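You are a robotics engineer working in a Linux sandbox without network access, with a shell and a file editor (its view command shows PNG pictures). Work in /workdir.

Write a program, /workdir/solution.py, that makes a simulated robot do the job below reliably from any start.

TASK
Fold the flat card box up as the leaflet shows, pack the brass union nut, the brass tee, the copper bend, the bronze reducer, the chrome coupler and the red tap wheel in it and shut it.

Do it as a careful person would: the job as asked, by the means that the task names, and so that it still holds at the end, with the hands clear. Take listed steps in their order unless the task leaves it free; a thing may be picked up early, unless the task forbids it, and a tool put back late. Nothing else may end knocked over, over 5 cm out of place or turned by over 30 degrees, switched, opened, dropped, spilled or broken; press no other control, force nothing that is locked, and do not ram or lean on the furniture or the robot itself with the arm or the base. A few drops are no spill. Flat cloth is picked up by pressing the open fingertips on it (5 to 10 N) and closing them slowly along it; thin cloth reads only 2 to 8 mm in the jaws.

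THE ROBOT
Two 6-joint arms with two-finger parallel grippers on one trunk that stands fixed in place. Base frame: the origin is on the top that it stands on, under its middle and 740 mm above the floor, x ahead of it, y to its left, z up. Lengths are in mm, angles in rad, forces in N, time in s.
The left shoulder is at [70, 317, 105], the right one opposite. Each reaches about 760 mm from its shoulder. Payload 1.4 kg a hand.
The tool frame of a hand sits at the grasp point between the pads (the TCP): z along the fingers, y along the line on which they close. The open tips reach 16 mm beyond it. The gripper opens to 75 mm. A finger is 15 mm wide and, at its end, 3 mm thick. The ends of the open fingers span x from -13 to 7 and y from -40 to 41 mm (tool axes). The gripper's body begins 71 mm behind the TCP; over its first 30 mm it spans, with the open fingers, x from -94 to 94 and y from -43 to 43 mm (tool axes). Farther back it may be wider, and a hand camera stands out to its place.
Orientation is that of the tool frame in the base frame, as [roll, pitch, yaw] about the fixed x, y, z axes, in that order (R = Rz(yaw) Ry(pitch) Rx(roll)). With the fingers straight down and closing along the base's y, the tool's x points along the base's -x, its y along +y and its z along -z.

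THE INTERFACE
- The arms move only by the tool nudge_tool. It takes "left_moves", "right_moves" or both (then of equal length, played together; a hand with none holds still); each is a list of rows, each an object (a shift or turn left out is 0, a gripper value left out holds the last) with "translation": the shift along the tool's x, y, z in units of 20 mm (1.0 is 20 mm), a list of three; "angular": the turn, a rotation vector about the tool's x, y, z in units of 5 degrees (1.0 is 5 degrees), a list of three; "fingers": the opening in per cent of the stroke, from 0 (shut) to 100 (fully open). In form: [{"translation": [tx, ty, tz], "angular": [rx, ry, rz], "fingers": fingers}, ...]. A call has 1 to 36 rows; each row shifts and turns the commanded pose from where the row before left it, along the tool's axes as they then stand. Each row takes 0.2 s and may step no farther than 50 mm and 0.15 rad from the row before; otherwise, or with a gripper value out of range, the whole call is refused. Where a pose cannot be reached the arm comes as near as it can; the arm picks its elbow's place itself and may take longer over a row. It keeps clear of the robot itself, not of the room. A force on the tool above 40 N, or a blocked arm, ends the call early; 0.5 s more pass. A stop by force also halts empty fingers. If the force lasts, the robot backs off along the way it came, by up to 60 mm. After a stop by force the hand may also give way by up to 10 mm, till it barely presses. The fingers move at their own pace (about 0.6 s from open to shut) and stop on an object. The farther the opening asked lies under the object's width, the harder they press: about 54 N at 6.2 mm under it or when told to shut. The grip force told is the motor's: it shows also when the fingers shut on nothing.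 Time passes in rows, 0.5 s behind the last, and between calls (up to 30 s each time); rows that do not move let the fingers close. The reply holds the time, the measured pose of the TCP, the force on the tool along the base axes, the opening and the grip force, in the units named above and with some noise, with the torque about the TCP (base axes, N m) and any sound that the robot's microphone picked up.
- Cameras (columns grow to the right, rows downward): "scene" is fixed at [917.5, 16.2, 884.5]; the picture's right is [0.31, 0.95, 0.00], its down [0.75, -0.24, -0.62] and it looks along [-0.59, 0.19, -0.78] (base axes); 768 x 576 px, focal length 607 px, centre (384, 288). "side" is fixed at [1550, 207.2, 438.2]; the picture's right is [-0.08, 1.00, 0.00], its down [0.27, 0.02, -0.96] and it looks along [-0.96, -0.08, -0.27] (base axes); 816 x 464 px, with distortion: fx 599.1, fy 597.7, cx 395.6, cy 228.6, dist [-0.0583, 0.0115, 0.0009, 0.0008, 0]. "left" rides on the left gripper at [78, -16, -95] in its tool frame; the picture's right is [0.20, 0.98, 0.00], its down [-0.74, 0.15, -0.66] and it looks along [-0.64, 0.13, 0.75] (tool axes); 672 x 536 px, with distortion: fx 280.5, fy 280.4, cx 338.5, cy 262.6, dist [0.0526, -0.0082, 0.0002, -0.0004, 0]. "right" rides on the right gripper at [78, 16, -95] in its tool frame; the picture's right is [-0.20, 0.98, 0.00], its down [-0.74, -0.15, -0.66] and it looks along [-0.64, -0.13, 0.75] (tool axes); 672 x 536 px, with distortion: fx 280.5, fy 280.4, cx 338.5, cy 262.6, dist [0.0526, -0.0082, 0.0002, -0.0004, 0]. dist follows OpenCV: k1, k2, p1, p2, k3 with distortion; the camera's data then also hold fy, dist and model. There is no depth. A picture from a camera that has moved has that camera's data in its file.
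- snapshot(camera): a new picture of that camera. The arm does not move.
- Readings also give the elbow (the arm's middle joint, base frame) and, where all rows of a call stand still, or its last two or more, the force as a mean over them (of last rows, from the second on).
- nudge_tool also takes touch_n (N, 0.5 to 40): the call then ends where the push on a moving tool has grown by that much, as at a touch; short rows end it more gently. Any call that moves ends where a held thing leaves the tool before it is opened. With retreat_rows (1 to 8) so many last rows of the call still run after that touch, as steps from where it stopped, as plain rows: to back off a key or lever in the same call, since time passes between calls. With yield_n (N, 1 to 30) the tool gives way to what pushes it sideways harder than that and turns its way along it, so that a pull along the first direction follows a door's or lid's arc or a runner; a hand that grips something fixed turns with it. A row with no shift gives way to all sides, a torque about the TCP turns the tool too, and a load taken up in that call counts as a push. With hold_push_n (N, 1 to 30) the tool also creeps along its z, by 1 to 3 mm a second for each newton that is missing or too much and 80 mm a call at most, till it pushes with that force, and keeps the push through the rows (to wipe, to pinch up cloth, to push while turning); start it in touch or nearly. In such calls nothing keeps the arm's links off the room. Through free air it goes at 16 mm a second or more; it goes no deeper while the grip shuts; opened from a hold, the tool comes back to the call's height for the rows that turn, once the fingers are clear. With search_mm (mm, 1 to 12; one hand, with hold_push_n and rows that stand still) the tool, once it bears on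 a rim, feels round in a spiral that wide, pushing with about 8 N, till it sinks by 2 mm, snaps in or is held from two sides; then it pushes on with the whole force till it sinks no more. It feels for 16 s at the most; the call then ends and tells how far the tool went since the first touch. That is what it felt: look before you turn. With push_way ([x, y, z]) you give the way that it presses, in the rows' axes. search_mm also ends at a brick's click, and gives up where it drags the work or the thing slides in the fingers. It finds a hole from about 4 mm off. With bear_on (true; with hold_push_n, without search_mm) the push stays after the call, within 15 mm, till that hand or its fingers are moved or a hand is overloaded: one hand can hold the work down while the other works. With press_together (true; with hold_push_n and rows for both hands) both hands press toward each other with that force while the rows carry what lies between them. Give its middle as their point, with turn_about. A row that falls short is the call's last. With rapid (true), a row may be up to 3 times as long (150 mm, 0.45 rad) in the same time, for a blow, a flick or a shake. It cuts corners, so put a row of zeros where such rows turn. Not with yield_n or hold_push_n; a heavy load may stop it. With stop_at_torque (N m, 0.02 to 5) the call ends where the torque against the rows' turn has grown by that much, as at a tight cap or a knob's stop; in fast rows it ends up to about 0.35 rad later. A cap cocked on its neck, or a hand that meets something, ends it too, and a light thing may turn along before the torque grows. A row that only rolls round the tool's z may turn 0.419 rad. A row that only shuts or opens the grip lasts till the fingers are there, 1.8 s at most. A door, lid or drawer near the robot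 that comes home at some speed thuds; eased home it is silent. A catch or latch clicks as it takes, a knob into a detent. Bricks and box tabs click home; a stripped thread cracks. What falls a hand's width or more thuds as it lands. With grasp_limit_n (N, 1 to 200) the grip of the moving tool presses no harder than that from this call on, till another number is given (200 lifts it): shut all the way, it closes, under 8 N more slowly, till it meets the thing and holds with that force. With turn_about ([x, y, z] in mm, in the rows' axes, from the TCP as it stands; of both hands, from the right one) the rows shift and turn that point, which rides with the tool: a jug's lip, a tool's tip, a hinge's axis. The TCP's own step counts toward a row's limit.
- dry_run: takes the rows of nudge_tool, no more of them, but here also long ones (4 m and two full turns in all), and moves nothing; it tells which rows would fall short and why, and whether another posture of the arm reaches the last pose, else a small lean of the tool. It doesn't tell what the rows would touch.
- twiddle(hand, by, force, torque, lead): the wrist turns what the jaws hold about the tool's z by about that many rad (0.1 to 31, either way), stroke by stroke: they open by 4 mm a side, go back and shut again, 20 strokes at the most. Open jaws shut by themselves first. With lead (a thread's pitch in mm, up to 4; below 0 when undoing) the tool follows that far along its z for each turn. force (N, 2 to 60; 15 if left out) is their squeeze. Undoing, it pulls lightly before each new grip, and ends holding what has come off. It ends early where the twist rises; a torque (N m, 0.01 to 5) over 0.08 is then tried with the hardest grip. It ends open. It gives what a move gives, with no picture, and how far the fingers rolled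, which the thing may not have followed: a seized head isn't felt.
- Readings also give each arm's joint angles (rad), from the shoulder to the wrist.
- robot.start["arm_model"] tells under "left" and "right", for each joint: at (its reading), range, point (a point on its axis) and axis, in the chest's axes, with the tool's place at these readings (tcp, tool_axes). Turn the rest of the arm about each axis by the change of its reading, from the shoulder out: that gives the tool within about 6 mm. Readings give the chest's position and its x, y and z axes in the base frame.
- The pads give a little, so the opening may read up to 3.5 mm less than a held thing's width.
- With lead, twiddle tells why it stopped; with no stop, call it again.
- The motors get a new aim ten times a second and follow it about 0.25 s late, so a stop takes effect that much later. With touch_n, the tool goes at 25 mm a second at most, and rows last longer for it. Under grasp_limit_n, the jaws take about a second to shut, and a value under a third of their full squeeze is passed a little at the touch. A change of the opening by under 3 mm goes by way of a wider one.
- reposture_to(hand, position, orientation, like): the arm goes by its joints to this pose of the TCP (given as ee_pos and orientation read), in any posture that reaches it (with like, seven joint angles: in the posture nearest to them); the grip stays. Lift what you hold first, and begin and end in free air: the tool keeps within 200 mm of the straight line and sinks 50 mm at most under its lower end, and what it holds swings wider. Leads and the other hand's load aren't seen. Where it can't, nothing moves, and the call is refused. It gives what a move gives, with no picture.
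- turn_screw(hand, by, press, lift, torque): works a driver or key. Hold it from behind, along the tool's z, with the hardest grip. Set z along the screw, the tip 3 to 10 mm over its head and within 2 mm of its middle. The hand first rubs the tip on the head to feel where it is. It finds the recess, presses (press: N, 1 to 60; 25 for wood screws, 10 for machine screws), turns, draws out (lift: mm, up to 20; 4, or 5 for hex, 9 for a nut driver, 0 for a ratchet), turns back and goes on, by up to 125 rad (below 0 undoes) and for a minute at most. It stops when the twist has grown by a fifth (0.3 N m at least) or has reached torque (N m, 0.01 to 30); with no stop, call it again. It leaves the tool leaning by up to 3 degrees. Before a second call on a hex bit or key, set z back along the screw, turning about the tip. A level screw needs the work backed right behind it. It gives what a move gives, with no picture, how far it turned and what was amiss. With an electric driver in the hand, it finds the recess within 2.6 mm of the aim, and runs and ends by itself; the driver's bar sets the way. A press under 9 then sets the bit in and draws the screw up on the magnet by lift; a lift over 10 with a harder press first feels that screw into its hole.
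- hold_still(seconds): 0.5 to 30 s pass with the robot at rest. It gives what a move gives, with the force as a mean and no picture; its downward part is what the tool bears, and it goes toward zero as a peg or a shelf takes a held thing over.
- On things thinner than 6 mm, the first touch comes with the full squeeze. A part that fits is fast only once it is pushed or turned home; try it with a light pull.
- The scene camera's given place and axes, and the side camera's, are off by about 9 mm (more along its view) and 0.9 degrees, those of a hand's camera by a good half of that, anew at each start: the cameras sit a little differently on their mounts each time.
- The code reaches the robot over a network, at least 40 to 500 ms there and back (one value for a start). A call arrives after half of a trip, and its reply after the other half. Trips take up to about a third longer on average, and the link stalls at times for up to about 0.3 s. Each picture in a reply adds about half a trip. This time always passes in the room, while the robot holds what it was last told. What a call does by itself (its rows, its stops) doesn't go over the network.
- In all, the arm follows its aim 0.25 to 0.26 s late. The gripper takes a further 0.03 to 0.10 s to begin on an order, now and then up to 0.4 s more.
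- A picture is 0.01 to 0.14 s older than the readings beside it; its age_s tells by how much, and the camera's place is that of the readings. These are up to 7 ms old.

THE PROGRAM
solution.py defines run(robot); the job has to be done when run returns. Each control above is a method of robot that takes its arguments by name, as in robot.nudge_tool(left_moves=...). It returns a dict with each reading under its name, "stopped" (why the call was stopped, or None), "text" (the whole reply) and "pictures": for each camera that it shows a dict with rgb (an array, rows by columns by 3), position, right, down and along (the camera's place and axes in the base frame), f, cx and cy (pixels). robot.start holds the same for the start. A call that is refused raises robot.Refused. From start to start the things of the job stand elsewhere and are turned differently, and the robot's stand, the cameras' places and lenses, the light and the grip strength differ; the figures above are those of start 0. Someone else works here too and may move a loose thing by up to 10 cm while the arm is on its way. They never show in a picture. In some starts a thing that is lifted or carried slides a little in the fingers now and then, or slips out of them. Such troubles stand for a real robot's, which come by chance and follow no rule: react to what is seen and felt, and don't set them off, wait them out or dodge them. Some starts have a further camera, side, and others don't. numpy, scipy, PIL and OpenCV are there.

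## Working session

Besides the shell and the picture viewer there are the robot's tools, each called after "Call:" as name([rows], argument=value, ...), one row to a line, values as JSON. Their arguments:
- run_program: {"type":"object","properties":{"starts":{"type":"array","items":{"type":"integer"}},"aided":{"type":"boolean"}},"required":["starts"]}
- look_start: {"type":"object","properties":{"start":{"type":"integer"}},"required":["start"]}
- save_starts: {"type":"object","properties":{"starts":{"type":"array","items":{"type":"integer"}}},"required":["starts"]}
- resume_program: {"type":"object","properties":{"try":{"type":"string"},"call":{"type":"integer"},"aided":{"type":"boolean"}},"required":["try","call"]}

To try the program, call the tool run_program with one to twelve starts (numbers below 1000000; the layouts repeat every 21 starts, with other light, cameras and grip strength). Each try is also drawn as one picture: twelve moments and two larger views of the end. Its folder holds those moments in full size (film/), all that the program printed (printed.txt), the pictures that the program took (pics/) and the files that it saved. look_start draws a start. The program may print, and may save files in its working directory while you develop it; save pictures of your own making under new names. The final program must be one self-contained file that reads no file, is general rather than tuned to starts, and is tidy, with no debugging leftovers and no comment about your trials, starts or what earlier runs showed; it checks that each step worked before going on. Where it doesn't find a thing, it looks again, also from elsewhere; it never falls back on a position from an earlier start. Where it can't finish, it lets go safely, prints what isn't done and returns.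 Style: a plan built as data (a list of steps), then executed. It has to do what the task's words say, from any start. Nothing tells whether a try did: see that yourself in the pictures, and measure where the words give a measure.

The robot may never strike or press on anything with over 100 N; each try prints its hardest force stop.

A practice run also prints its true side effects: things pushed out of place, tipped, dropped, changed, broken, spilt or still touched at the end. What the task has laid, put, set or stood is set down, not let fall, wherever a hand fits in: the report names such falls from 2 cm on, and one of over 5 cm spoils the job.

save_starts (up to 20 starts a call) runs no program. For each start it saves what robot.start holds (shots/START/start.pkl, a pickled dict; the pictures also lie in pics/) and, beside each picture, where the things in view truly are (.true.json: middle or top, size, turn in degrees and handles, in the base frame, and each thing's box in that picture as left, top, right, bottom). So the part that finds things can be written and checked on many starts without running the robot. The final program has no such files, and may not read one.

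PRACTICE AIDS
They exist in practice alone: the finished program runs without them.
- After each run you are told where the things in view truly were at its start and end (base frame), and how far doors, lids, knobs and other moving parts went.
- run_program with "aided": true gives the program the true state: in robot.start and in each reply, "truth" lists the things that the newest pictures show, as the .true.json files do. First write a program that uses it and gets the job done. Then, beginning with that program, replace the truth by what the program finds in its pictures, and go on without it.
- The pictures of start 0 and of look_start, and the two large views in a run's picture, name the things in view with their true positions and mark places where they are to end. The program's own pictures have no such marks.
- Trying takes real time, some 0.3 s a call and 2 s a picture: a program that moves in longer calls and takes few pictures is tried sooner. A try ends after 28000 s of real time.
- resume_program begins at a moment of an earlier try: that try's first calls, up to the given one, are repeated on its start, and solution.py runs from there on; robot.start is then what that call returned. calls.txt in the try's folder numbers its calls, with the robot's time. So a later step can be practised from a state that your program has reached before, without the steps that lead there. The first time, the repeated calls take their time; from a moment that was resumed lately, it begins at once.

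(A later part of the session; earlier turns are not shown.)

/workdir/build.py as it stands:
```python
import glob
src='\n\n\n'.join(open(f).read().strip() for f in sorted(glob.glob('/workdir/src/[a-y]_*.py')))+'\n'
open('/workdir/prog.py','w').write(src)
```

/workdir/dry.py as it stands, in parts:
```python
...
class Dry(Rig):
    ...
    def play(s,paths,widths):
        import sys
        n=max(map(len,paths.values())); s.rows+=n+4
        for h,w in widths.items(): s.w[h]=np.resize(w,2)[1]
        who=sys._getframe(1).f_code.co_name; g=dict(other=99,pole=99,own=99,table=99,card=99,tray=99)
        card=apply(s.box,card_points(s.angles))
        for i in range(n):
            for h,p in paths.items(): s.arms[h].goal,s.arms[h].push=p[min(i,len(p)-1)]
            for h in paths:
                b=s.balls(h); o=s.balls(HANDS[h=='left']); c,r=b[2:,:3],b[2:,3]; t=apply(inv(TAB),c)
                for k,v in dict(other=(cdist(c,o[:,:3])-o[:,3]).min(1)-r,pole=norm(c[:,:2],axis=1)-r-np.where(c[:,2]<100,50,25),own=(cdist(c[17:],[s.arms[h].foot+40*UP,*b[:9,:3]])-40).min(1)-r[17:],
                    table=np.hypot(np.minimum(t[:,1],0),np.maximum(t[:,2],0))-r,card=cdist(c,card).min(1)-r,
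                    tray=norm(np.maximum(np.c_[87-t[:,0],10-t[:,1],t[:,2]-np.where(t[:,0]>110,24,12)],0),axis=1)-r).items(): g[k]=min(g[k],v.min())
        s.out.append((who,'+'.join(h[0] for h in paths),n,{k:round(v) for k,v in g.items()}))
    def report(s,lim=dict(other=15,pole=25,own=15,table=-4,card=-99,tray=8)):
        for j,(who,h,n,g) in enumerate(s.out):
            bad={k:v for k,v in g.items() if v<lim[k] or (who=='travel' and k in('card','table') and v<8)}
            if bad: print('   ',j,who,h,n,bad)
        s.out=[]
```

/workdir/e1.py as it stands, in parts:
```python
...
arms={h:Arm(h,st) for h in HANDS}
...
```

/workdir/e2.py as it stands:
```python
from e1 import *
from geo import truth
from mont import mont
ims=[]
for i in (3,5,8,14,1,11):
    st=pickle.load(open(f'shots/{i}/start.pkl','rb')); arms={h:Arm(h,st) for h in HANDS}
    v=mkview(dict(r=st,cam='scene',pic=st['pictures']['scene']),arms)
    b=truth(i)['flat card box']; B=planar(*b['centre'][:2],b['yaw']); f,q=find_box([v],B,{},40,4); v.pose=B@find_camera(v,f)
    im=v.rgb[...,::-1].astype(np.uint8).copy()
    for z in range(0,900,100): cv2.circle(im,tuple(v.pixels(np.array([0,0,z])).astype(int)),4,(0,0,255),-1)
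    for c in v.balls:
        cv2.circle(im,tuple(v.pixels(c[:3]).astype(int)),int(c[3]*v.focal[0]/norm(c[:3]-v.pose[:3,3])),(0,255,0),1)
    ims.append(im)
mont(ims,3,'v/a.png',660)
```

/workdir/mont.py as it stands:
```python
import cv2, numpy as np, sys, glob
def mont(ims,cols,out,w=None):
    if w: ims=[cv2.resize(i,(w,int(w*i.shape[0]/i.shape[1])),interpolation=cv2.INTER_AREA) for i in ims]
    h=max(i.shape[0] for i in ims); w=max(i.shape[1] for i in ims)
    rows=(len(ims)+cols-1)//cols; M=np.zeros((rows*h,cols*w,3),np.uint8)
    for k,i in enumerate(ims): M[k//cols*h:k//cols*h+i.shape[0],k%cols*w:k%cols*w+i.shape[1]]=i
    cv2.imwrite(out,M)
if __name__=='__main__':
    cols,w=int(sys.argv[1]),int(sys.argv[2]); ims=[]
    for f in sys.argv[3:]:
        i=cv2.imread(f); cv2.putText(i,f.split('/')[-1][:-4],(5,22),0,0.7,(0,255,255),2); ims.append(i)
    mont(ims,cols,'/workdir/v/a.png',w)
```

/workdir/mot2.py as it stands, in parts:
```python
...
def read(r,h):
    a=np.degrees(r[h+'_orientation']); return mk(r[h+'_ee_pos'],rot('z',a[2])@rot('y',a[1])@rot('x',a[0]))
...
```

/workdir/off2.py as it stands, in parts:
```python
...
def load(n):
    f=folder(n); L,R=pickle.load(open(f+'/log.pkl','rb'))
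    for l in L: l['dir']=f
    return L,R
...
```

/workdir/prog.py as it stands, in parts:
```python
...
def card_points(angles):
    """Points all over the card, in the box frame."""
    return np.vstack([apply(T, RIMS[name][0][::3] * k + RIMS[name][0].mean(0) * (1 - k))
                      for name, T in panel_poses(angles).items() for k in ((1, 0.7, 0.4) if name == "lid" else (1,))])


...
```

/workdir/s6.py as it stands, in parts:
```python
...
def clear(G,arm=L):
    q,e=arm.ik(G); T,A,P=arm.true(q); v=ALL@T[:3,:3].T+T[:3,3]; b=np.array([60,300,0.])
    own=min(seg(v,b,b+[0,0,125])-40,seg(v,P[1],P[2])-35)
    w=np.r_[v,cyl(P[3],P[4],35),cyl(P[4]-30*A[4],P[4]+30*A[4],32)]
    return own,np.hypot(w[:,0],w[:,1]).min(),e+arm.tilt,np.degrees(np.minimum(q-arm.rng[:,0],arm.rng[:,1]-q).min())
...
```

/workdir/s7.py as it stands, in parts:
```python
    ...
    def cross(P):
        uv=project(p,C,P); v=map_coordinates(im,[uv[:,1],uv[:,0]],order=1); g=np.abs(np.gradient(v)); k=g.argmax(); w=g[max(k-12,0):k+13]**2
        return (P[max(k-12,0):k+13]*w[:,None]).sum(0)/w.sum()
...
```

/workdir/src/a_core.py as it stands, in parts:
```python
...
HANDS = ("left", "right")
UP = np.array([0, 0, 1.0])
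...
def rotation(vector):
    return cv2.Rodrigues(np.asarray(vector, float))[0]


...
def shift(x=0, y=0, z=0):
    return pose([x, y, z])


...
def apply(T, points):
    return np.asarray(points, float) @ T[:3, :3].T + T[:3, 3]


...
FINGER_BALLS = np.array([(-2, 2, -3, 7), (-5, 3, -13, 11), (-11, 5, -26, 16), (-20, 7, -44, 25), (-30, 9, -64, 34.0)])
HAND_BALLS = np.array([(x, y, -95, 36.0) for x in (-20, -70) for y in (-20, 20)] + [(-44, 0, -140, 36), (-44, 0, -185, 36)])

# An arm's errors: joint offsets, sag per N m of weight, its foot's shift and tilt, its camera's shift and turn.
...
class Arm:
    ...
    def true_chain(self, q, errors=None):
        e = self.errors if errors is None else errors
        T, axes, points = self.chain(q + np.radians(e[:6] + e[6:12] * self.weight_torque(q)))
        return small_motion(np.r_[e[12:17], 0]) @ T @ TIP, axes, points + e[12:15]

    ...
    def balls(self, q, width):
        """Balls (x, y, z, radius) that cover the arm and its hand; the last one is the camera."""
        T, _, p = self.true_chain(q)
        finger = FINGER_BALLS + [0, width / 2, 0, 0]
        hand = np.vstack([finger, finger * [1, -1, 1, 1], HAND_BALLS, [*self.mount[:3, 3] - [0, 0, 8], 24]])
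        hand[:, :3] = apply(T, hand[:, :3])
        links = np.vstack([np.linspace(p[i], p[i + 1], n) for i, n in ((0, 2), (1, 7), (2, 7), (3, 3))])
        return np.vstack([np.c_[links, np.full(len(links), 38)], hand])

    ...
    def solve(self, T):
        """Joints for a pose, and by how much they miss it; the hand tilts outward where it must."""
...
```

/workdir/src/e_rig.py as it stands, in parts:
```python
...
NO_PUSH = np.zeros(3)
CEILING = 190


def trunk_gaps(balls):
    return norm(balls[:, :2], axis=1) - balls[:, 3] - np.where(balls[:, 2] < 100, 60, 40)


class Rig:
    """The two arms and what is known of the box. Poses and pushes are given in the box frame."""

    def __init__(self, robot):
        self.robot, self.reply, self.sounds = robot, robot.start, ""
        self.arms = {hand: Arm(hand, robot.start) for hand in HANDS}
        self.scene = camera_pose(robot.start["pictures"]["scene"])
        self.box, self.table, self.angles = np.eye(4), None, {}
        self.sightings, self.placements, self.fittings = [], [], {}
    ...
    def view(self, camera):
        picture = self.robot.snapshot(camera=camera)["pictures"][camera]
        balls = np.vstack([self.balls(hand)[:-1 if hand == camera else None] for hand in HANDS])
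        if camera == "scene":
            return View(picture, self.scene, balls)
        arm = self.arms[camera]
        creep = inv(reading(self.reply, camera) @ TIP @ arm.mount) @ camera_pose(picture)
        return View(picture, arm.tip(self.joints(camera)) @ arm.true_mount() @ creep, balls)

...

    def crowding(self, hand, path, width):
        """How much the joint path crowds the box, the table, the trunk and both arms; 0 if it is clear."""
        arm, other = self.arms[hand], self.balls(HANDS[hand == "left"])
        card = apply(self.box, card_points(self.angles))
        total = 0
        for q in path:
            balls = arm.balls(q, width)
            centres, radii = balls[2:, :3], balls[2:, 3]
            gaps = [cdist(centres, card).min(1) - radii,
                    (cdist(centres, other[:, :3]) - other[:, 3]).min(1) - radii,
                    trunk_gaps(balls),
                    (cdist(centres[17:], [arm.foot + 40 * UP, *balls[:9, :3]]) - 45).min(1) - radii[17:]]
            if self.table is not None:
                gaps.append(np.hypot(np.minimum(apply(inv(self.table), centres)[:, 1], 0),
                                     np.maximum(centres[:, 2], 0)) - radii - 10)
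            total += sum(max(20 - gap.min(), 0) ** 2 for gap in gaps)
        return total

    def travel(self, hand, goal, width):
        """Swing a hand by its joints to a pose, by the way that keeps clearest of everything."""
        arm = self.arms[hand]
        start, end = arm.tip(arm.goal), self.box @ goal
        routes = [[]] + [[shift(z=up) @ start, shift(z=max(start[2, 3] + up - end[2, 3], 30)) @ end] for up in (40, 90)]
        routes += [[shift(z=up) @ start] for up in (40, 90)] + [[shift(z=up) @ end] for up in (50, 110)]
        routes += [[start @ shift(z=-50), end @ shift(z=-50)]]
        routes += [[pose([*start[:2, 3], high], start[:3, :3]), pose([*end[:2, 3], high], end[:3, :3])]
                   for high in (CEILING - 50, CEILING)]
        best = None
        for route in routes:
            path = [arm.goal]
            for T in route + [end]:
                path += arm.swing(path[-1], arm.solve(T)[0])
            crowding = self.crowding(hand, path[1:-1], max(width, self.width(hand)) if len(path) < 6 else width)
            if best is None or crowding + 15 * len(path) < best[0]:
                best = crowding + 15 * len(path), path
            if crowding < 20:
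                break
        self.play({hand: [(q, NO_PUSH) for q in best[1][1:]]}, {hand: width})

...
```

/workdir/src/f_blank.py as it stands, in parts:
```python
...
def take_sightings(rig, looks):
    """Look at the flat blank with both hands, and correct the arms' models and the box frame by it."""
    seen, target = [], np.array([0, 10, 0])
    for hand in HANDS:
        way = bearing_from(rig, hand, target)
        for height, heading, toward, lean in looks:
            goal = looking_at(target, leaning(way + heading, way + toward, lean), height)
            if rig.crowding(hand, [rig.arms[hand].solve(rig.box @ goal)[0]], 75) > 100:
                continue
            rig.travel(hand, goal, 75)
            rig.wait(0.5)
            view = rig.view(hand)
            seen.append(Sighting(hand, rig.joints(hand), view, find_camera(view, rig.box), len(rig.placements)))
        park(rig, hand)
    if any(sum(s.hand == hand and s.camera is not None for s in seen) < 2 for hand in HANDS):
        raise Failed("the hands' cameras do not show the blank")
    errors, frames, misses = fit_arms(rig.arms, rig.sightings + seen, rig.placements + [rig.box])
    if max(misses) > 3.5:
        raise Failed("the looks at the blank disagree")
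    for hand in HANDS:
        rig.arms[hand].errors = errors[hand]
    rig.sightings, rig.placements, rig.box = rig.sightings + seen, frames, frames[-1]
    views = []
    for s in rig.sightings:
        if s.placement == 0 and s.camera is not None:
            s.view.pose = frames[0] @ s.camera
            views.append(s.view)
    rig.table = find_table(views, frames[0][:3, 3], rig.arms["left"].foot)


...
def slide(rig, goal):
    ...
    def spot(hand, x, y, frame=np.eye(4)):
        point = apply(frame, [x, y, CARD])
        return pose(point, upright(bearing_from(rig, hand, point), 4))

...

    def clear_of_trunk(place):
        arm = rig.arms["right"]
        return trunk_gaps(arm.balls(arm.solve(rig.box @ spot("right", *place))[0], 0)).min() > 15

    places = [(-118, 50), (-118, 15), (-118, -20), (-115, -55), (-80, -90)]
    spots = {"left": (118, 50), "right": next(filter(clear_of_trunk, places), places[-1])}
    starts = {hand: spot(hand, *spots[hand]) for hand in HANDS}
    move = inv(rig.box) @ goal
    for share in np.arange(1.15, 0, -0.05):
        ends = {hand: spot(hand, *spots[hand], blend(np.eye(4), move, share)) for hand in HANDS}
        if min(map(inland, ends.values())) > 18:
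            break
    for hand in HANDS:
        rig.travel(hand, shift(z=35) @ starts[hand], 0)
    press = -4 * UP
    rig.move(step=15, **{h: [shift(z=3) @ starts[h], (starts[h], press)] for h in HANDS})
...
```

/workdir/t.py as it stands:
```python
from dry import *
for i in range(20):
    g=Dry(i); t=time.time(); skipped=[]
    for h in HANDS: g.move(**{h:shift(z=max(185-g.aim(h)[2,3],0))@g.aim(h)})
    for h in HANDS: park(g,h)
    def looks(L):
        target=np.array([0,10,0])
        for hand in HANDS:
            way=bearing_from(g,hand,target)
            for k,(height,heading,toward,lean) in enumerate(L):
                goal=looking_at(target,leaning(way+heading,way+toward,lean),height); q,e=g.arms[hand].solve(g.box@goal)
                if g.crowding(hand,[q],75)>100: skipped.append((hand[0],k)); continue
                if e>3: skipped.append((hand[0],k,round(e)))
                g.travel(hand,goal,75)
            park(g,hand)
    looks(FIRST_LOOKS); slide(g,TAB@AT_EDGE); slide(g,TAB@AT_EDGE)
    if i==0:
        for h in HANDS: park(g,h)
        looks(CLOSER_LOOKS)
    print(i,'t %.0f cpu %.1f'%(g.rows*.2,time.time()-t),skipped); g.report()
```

View /workdir/v/a.png

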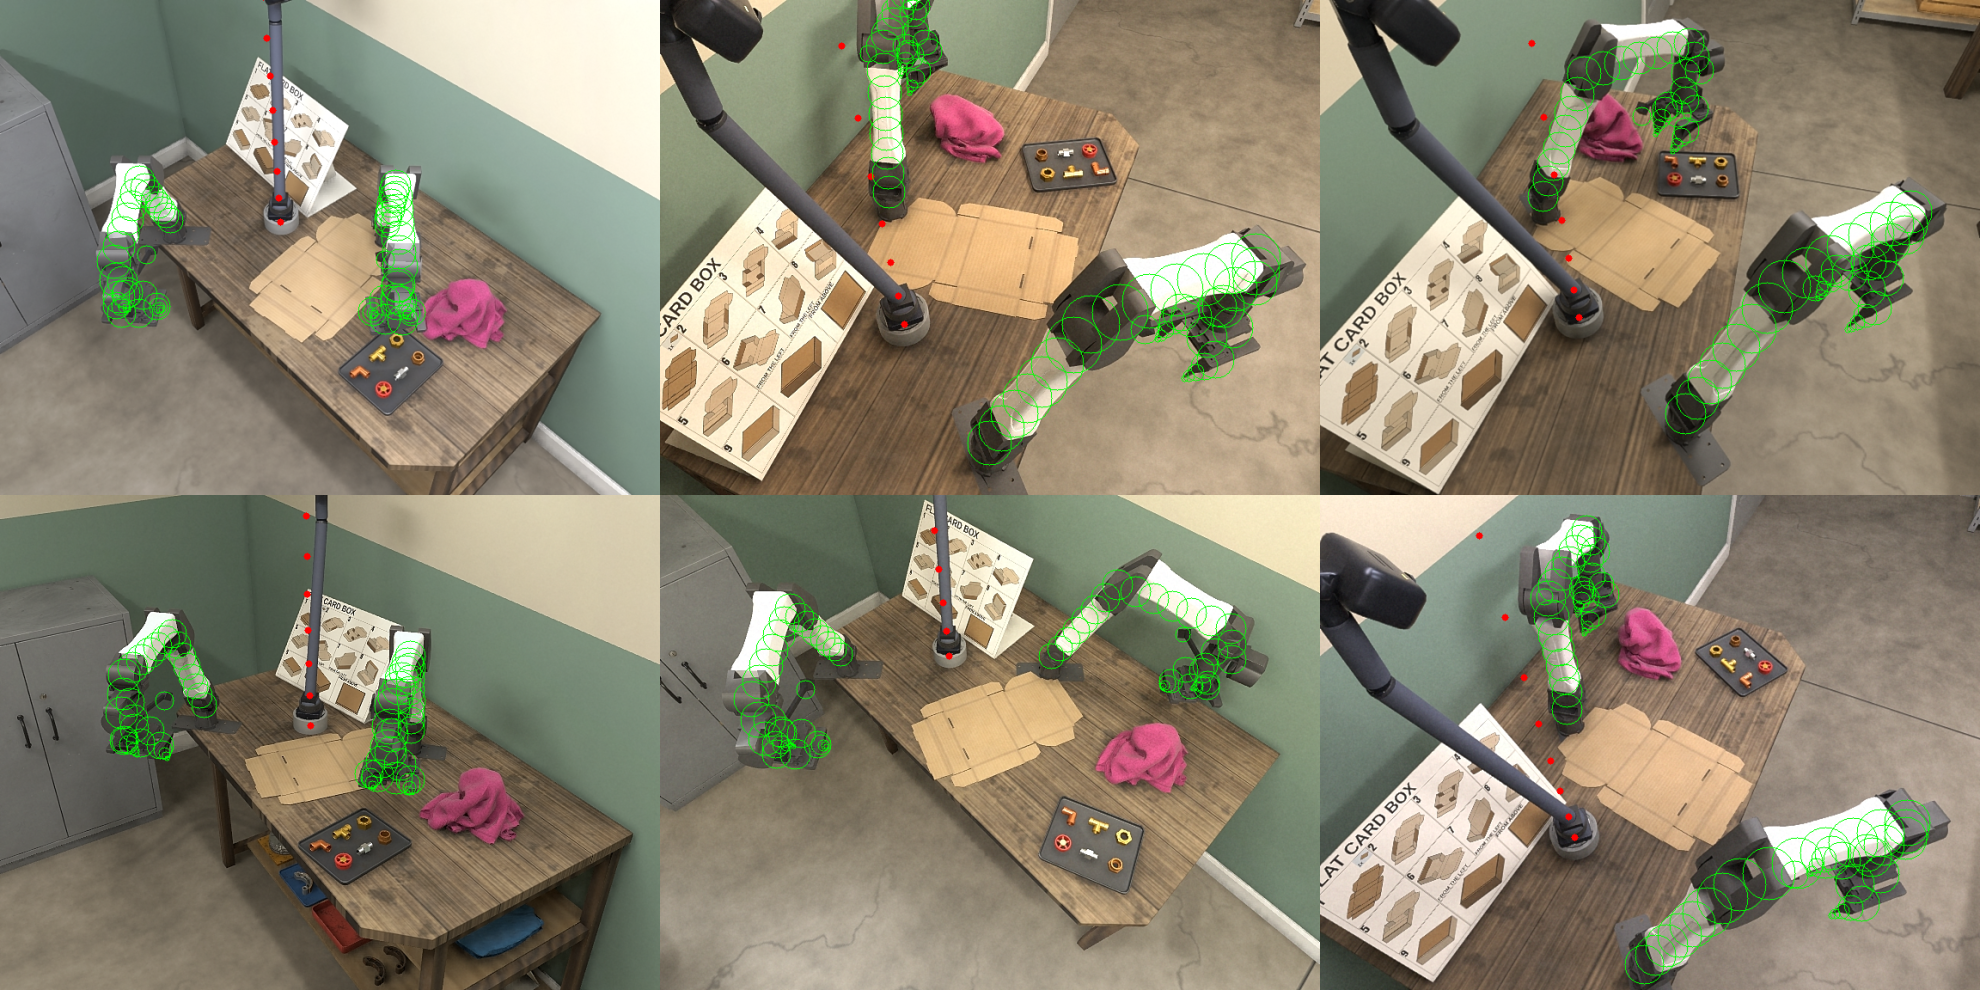

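```bash
cd /workdir; python3 - <<'E'
s=open('src/a_core.py').read()
s=s.replace("+ [(-44, 0, -140, 36), (-44, 0, -185, 36)])","\n                      + [(-44, 0, -140, 36), (-44, 0, -190, 38), (-95, 0, -198, 36)])").replace("(-20, 20)] \n","(-20, 20)]\n")
s=s.replace('''        T, _, p = self.true_chain(q)
        finger''','''        T, axes, p = self.true_chain(q)
        finger''')
s=s.replace('''        links = np.vstack([np.linspace(p[i], p[i + 1], n) for i, n in ((0, 2), (1, 7), (2, 7), (3, 3))])
''','''        forearm = p[3] + 0.97 * rotation(-0.24 * axes[2]) @ (p[2] - p[3])
        links = np.vstack([np.linspace(p[0], p[1], 2), np.linspace(p[1], p[2], 7),
                           np.linspace(forearm, p[3], 7), np.linspace(p[3], p[4], 3)])
''')
open('src/a_core.py','w').write(s)
s=open('src/e_rig.py').read()
i=s.index('def trunk_gaps'); j=s.index('class Rig:')
s=s[:i]+'''def gap(balls, others):
    return (cdist(balls[:, :3], others[:, :3]) - balls[:, 3:] - others[:, 3]).min()


'''+s[j:]
s=s.replace("CEILING = 190\n","TRUNK = np.array([(0, 0, 15, 55), (0, 0, 45, 55), (0, 0, 90, 42)] + [(-t / 2, 0, 90 + t, 28) for t in range(30, 400, 30)])\n")
i=s.index('    def crowding'); j=s.index('    def travel')
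s=s[:i]+'''    def robot_gap(self, hand, balls):
        """The least room between an arm's balls and the trunk, the other arm or its own upper arm."""
        own = np.vstack([[*self.arms[hand].foot + 40 * UP, 45], balls[:9] + [0, 0, 0, 5]])
        return min(gap(balls, TRUNK), gap(balls, self.balls(HANDS[hand == "left"])) - 15, gap(balls[19:], own))

    def crowding(self, hand, path, width):
        """How much a path of the joints crowds the robot, the box and the table; 0 if it is clear."""
        card = np.pad(apply(self.box, card_points(self.angles)), [(0, 0), (0, 1)])
        total = 0
        for q in path:
            balls = self.arms[hand].balls(q, width)
            gaps = [self.robot_gap(hand, balls), gap(balls, card)]
            if self.table is not None:
                _, inland, height = apply(inv(self.table), balls[19:, :3]).T
                gaps.append((np.hypot(np.minimum(inland, 0), np.maximum(height, 0)) - balls[19:, 3]).min() - 10)
            total += sum(max(20 - room, 0) ** 2 for room in gaps)
        return total

'''+s[j:]
s=s.replace("for high in (CEILING - 50, CEILING)]","for high in (130, 180)]")
s=s.replace("balls = np.vstack([self.balls(hand)[:-1 if hand == camera else None] for hand in HANDS])","balls = np.vstack([TRUNK] + [self.balls(hand)[:-1 if hand == camera else None] for hand in HANDS])")
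open('src/e_rig.py','w').write(s)
s=open('src/f_blank.py').read()
i=s.index('    def clear_of_trunk'); j=s.index('    move = inv(rig.box) @ goal')
s=s[:i]+'''    def room(place):
        arm = rig.arms["right"]
        return min(rig.robot_gap("right", arm.balls(arm.solve(rig.box @ spot("right", *place))[0], 0)), 30)

    rig.travel("left", shift(z=35) @ spot("left", 118, 50), 0)
    spots = {"left": (118, 50), "right": max([(-118, 50), (-118, 15), (-118, -20), (-115, -55)], key=room)}
    starts = {hand: spot(hand, *spots[hand]) for hand in HANDS}
    rig.travel("right", shift(z=35) @ starts["right"], 0)
'''+s[j:]
s=s.replace('''    for hand in HANDS:
        rig.travel(hand, shift(z=35) @ starts[hand], 0)
''','')
open('src/f_blank.py','w').write(s)
s=open('dry.py').read()
s=s.replace("pole=norm(c[:,:2],axis=1)-r-np.where(c[:,2]<100,50,25)","pole=gap(b,TRUNK)").replace("pole=25","pole=15").replace("other=15","other=25")
open('dry.py','w').write(s)
s=open('dev.py').read()
s=s.replace("[:170]","[:260]")
open('dev.py','w').write(s)
E
python3 build.py; python3 t.py | grep -v "{'tray': [-0-9]*}" | cut -c1-70 | paste -sd' ' | cut -c1-1500; sed -i 's/for c in v.balls:/for c in np.vstack([v.balls,TRUNK]):/; s/(3,5,8,14,1,11)/(5,1)/' e2.py; python3 e2.py
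```

```text
0 t 96 cpu 0.8 [('r', 2)] 1 t 53 cpu 0.7 []     15 travel r 18 {'other': 24} 2 t 50 cpu 0.5 [] 3 t 51 cpu 0.5 [] 4 t 52 cpu 0.5 [] 5 t 52 cpu 0.5 [] 6 t 53 cpu 0.5 [] 7 t 51 cpu 0.5 [] 8 t 52 cpu 0.5 [] 9 t 52 cpu 0.5 [] 10 t 51 cpu 0.5 [] 11 t 52 cpu 0.5 [] 12 t 54 cpu 0.7 [] 13 t 52 cpu 0.5 [] 14 t 51 cpu 0.5 [] 15 t 52 cpu 0.5 [] 16 t 52 cpu 0.5 [] 17 t 51 cpu 0.5 [] 18 t 52 cpu 0.5 [] 19 t 53 cpu 0.5 []
```

View /workdir/v/a.png

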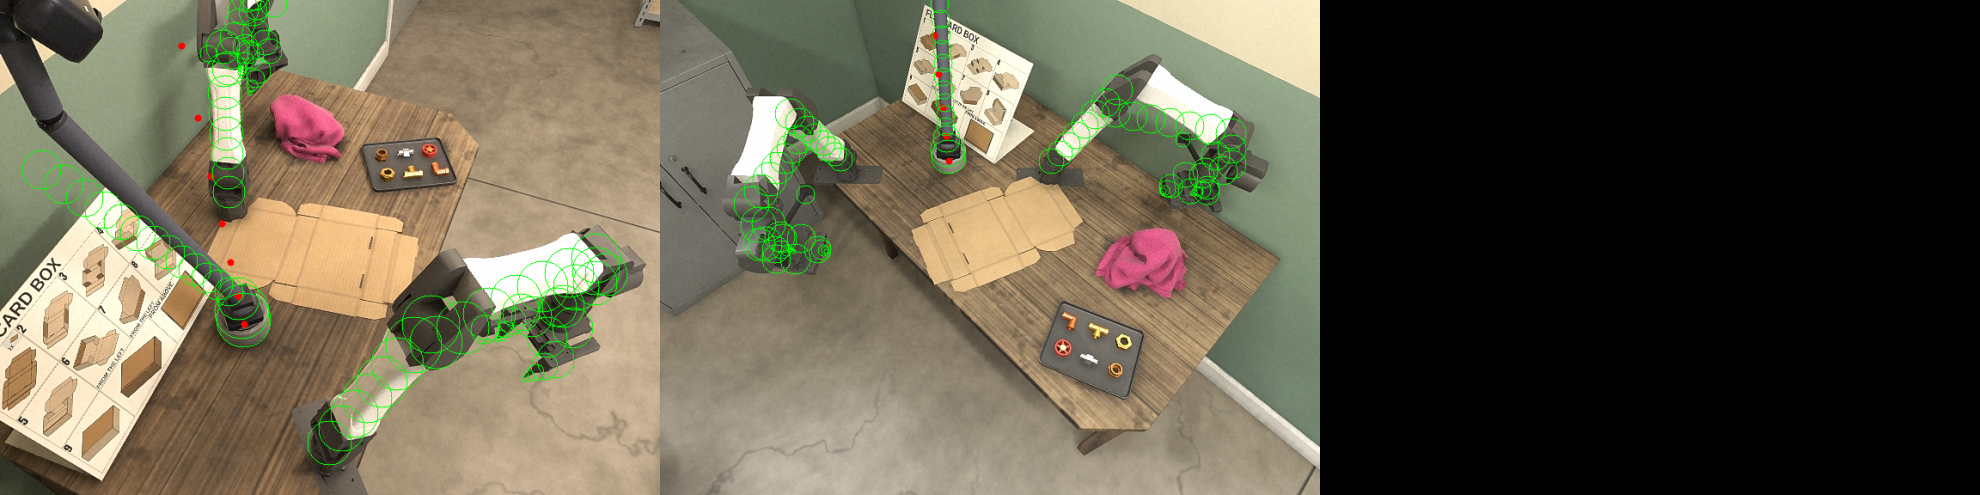

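```bash
cd /workdir; python3 - <<'E'
s=open('src/a_core.py').read()
s=s.replace("rotation(-0.24 * axes[2])","rotation(0.24 * axes[2])").replace("(-44, 0, -190, 38), (-95, 0, -198, 36)]","(-44, 0, -190, 38)]")
s=s.replace("np.linspace(p[3], p[4], 3)])","np.linspace(p[3], p[4], 2), p[4] + 55 * motor])")
s=s.replace("        links = np.vstack([np.linspace(p[0]","        motor = axes[4] * np.sign(np.cross(axes[3], p[4] - p[3]) @ -axes[4])\n        links = np.vstack([np.linspace(p[0]")
open('src/a_core.py','w').write(s)
s=open('src/e_rig.py').read()
s=s.replace("(-t / 2, 0, 90 + t, 28)","(-0.4 * t, 0, 90 + t, 28)")
open('src/e_rig.py','w').write(s)
E
python3 build.py; python3 e2.py; python3 - <<'E'
from dry import *
g=Dry(3)
for h in HANDS:
    T,a,p=g.arms[h].true_chain(g.arms[h].goal); print(h,a,p,np.cross(a[3],p[4]-p[3])@-a[4])
E
```

```text
left [[ 0.  0. -1.]
 [ 0.  1.  0.]
 [ 0.  1. -0.]
 [ 0.  1.  0.]
 [ 1. -0. -0.]
 [ 0.  0.  1.]] [[ 60.2 300.2  64.2]
 [ 80.2 300.  105.1]
 [193.9 299.  343.3]
 [446.1 296.8 349.9]
 [482.  296.5 274.1]
 [440.9 296.5 240.7]] 73.98326424653835
right [[ 0.   0.   1. ]
 [-0.   1.   0. ]
 [-0.   1.   0. ]
 [-0.   1.  -0. ]
 [-1.  -0.   0.1]
 [-0.1  0.  -1. ]] [[  60.2 -299.8   64.2]
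 [  80.2 -299.6  105.1]
 [ 196.6 -298.7  342.1]
 [ 448.5 -296.7  353. ]
 [ 483.7 -296.4  276.8]
 [ 442.2 -296.4  243.9]] -74.070484468499
```

View /workdir/v/a.png

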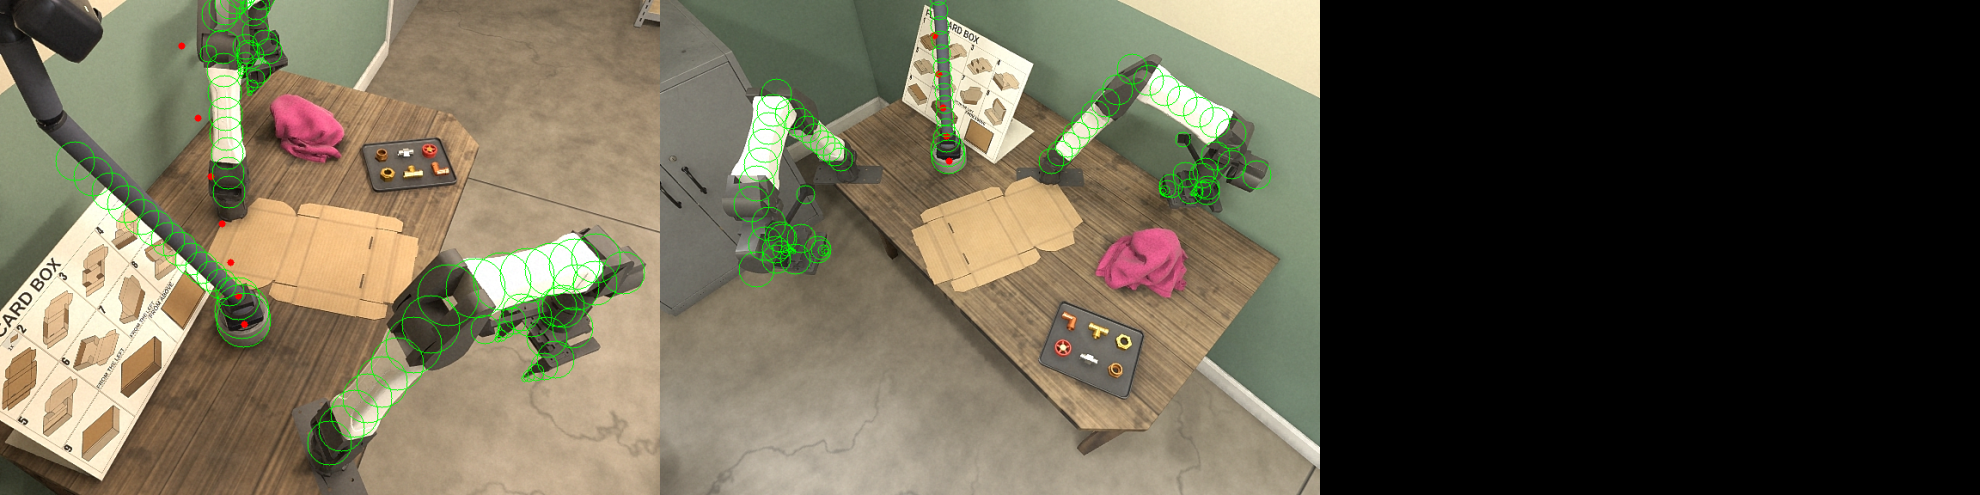

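```bash
cd /workdir; python3 - <<'E'
import cv2,numpy as np,pickle
from mont import mont
ims=[]
for r,idx in (('037',None),('040',None),('042',None)):
    L=pickle.load(open(f'runs/{r}_start0/log.pkl','rb'))
    for i,l in enumerate(L):
        if l['cam']=='scene': continue
        im=l['pic']['rgb'][:,:,::-1].copy(); cv2.putText(im,r[1:]+'.'+str(i)+l['cam'][0]+' %.1f'%l['r'][l['cam']+'_gripper_width'],(10,520),0,1.6,(0,255,255),3); ims.append(cv2.resize(im,(672,536)))
mont(ims,8,'v/a.png',245)
E
grep -v '^    lidabs\|Fj' runs/040_start0/printed.txt | cut -c1-200 | head -20; cat runs/042_start0/printed.txt | cut -c1-150 | grep -v lidabs | head -60
```

```text
    l 346 0 2 13.0 0 iw=98 wt=82 lf=58
 | l at [ 55.1 186.6   5.4] aim [ 52.7 185.    7.4] F [3.8, 1.1, 14.1] w 18.6 | r at [-23.1 -63.5   9.9] aim [-22.  -61.5  12. ] F [-0.8, -0.4, 3.0] w 8.7
 | l at [-59.8 184.    6.2] aim [-52.8 185.    7.4] F [-3.9, -0.4, 15.2] w 19.4 | r at [-23.4 -64.1   9.9] aim [-22.  -61.5  12. ] F [-1.1, -0.9, 2.9] w 8.7
ik short by 0.1, tilt 4
MARK ws call 234 t 406.2
    l 302 32 2 12.0 0 wt=82 iw=98 bw=6
   table frame [-18.4 110.4] -33.0
90
   l Fj [ 0.6 -0.6  0.4] told [ 2.2 -1.9  1.5] at [  0.3  66.8 143.4]
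   r Fj [-0.2  1.6 -2.4] told [-1.2  0.2 -0.4] at [ -3.9 -63.7  44.8]
142
   l Fj [-0.  -1.1 -2.3] told [-0.2  0.  -2.2] at [  0.  -10.5 103.7]
   r Fj [-0.2  2.9 -2.2] told [ 2.   0.8 -1.5] at [ -4.  -63.7  44.2]
MARK sw call 314 t 542.5
over
   l Fj [-0.  -1.1 -2.3] told [-1.3 -0.8 -1.9] at [  0.  -10.5 103.7]
   r Fj [-0.2  2.3 -2.8] told [-2.8 -0.1 -0.8] at [ -2.9 -69.3 119.5]
92
   l Fj [ 0.  -2.3 -1.8] told [-1.1 -1.5 -2.3] at [  0.  -18.7  92.1]
   r Fj [-0.1  4.1 -3.2] told [-0.4  3.1 -2.3] at [ -3.5 -62.2  76. ]
entry
   l Fj [-0.1 -3.5 -4.2] told [-0.7 -2.5 -3. ] at [  0.1 -30.3  76.7]
   r Fj [ 0.1  5.5 -2.5] told [ 0.3  4.  -3.4] at [ -2.7 -59.   53.7]
MARK en call 320 t 551.2
in
   l Fj [-0.3 -2.8 -4.6] told [-1.4 -1.6 -4.4] at [ -0.1 -33.   59.7]
   r Fj [-0.3  4.6 -1.6] told [-0.7  2.5  0.4] at [ -2.  -58.8  51.8]
free
   l Fj [-0.4 -0.6 -3.7] told [-1.8  0.4 -2.5] at [  0.1 -32.5  53.7]
   r Fj [-0.1 -1.3  1.4] told [-1.2 -1.1  0.2] at [  0.3 -95.   72.5]
down
   l Fj [ -0.6  -1.4 -12.8] told [ -1.9  -1.2 -15.3] at [  0.9 -30.   38.4]
   r Fj [-0.2 -1.3  1.4] told [-0.2 -0.2  0.7] at [  0.3 -95.   72.8]
press
   l Fj [ -0.6  -1.3 -12.7] told [ -2.   -1.2 -14.9] at [  0.5 -29.6  37.9]
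   r Fj [-0.2 -1.3  1.4] told [-0.4  0.5  0.2] at [  0.6 -94.9  73. ]
MARK sh call 328 t 563.6
let go
   l Fj [0.3 2.  3.4] told [-0.7 -0.1  2.3] at [  1.4 -35.7 139.3]
   r Fj [-0.2 -1.3  1.4] told [-0.5 -0.8  0.9] at [  0.6 -94.9  73. ]
later
   l Fj [0.3 2.  3.3] told [ 0.4 -0.1  1.2] at [  1.4 -35.7 139.6]
   r Fj [-0.2 -0.9  1. ] told [-0.1 -0.7  0.9] at [  0.9 -95.5  73. ]
```

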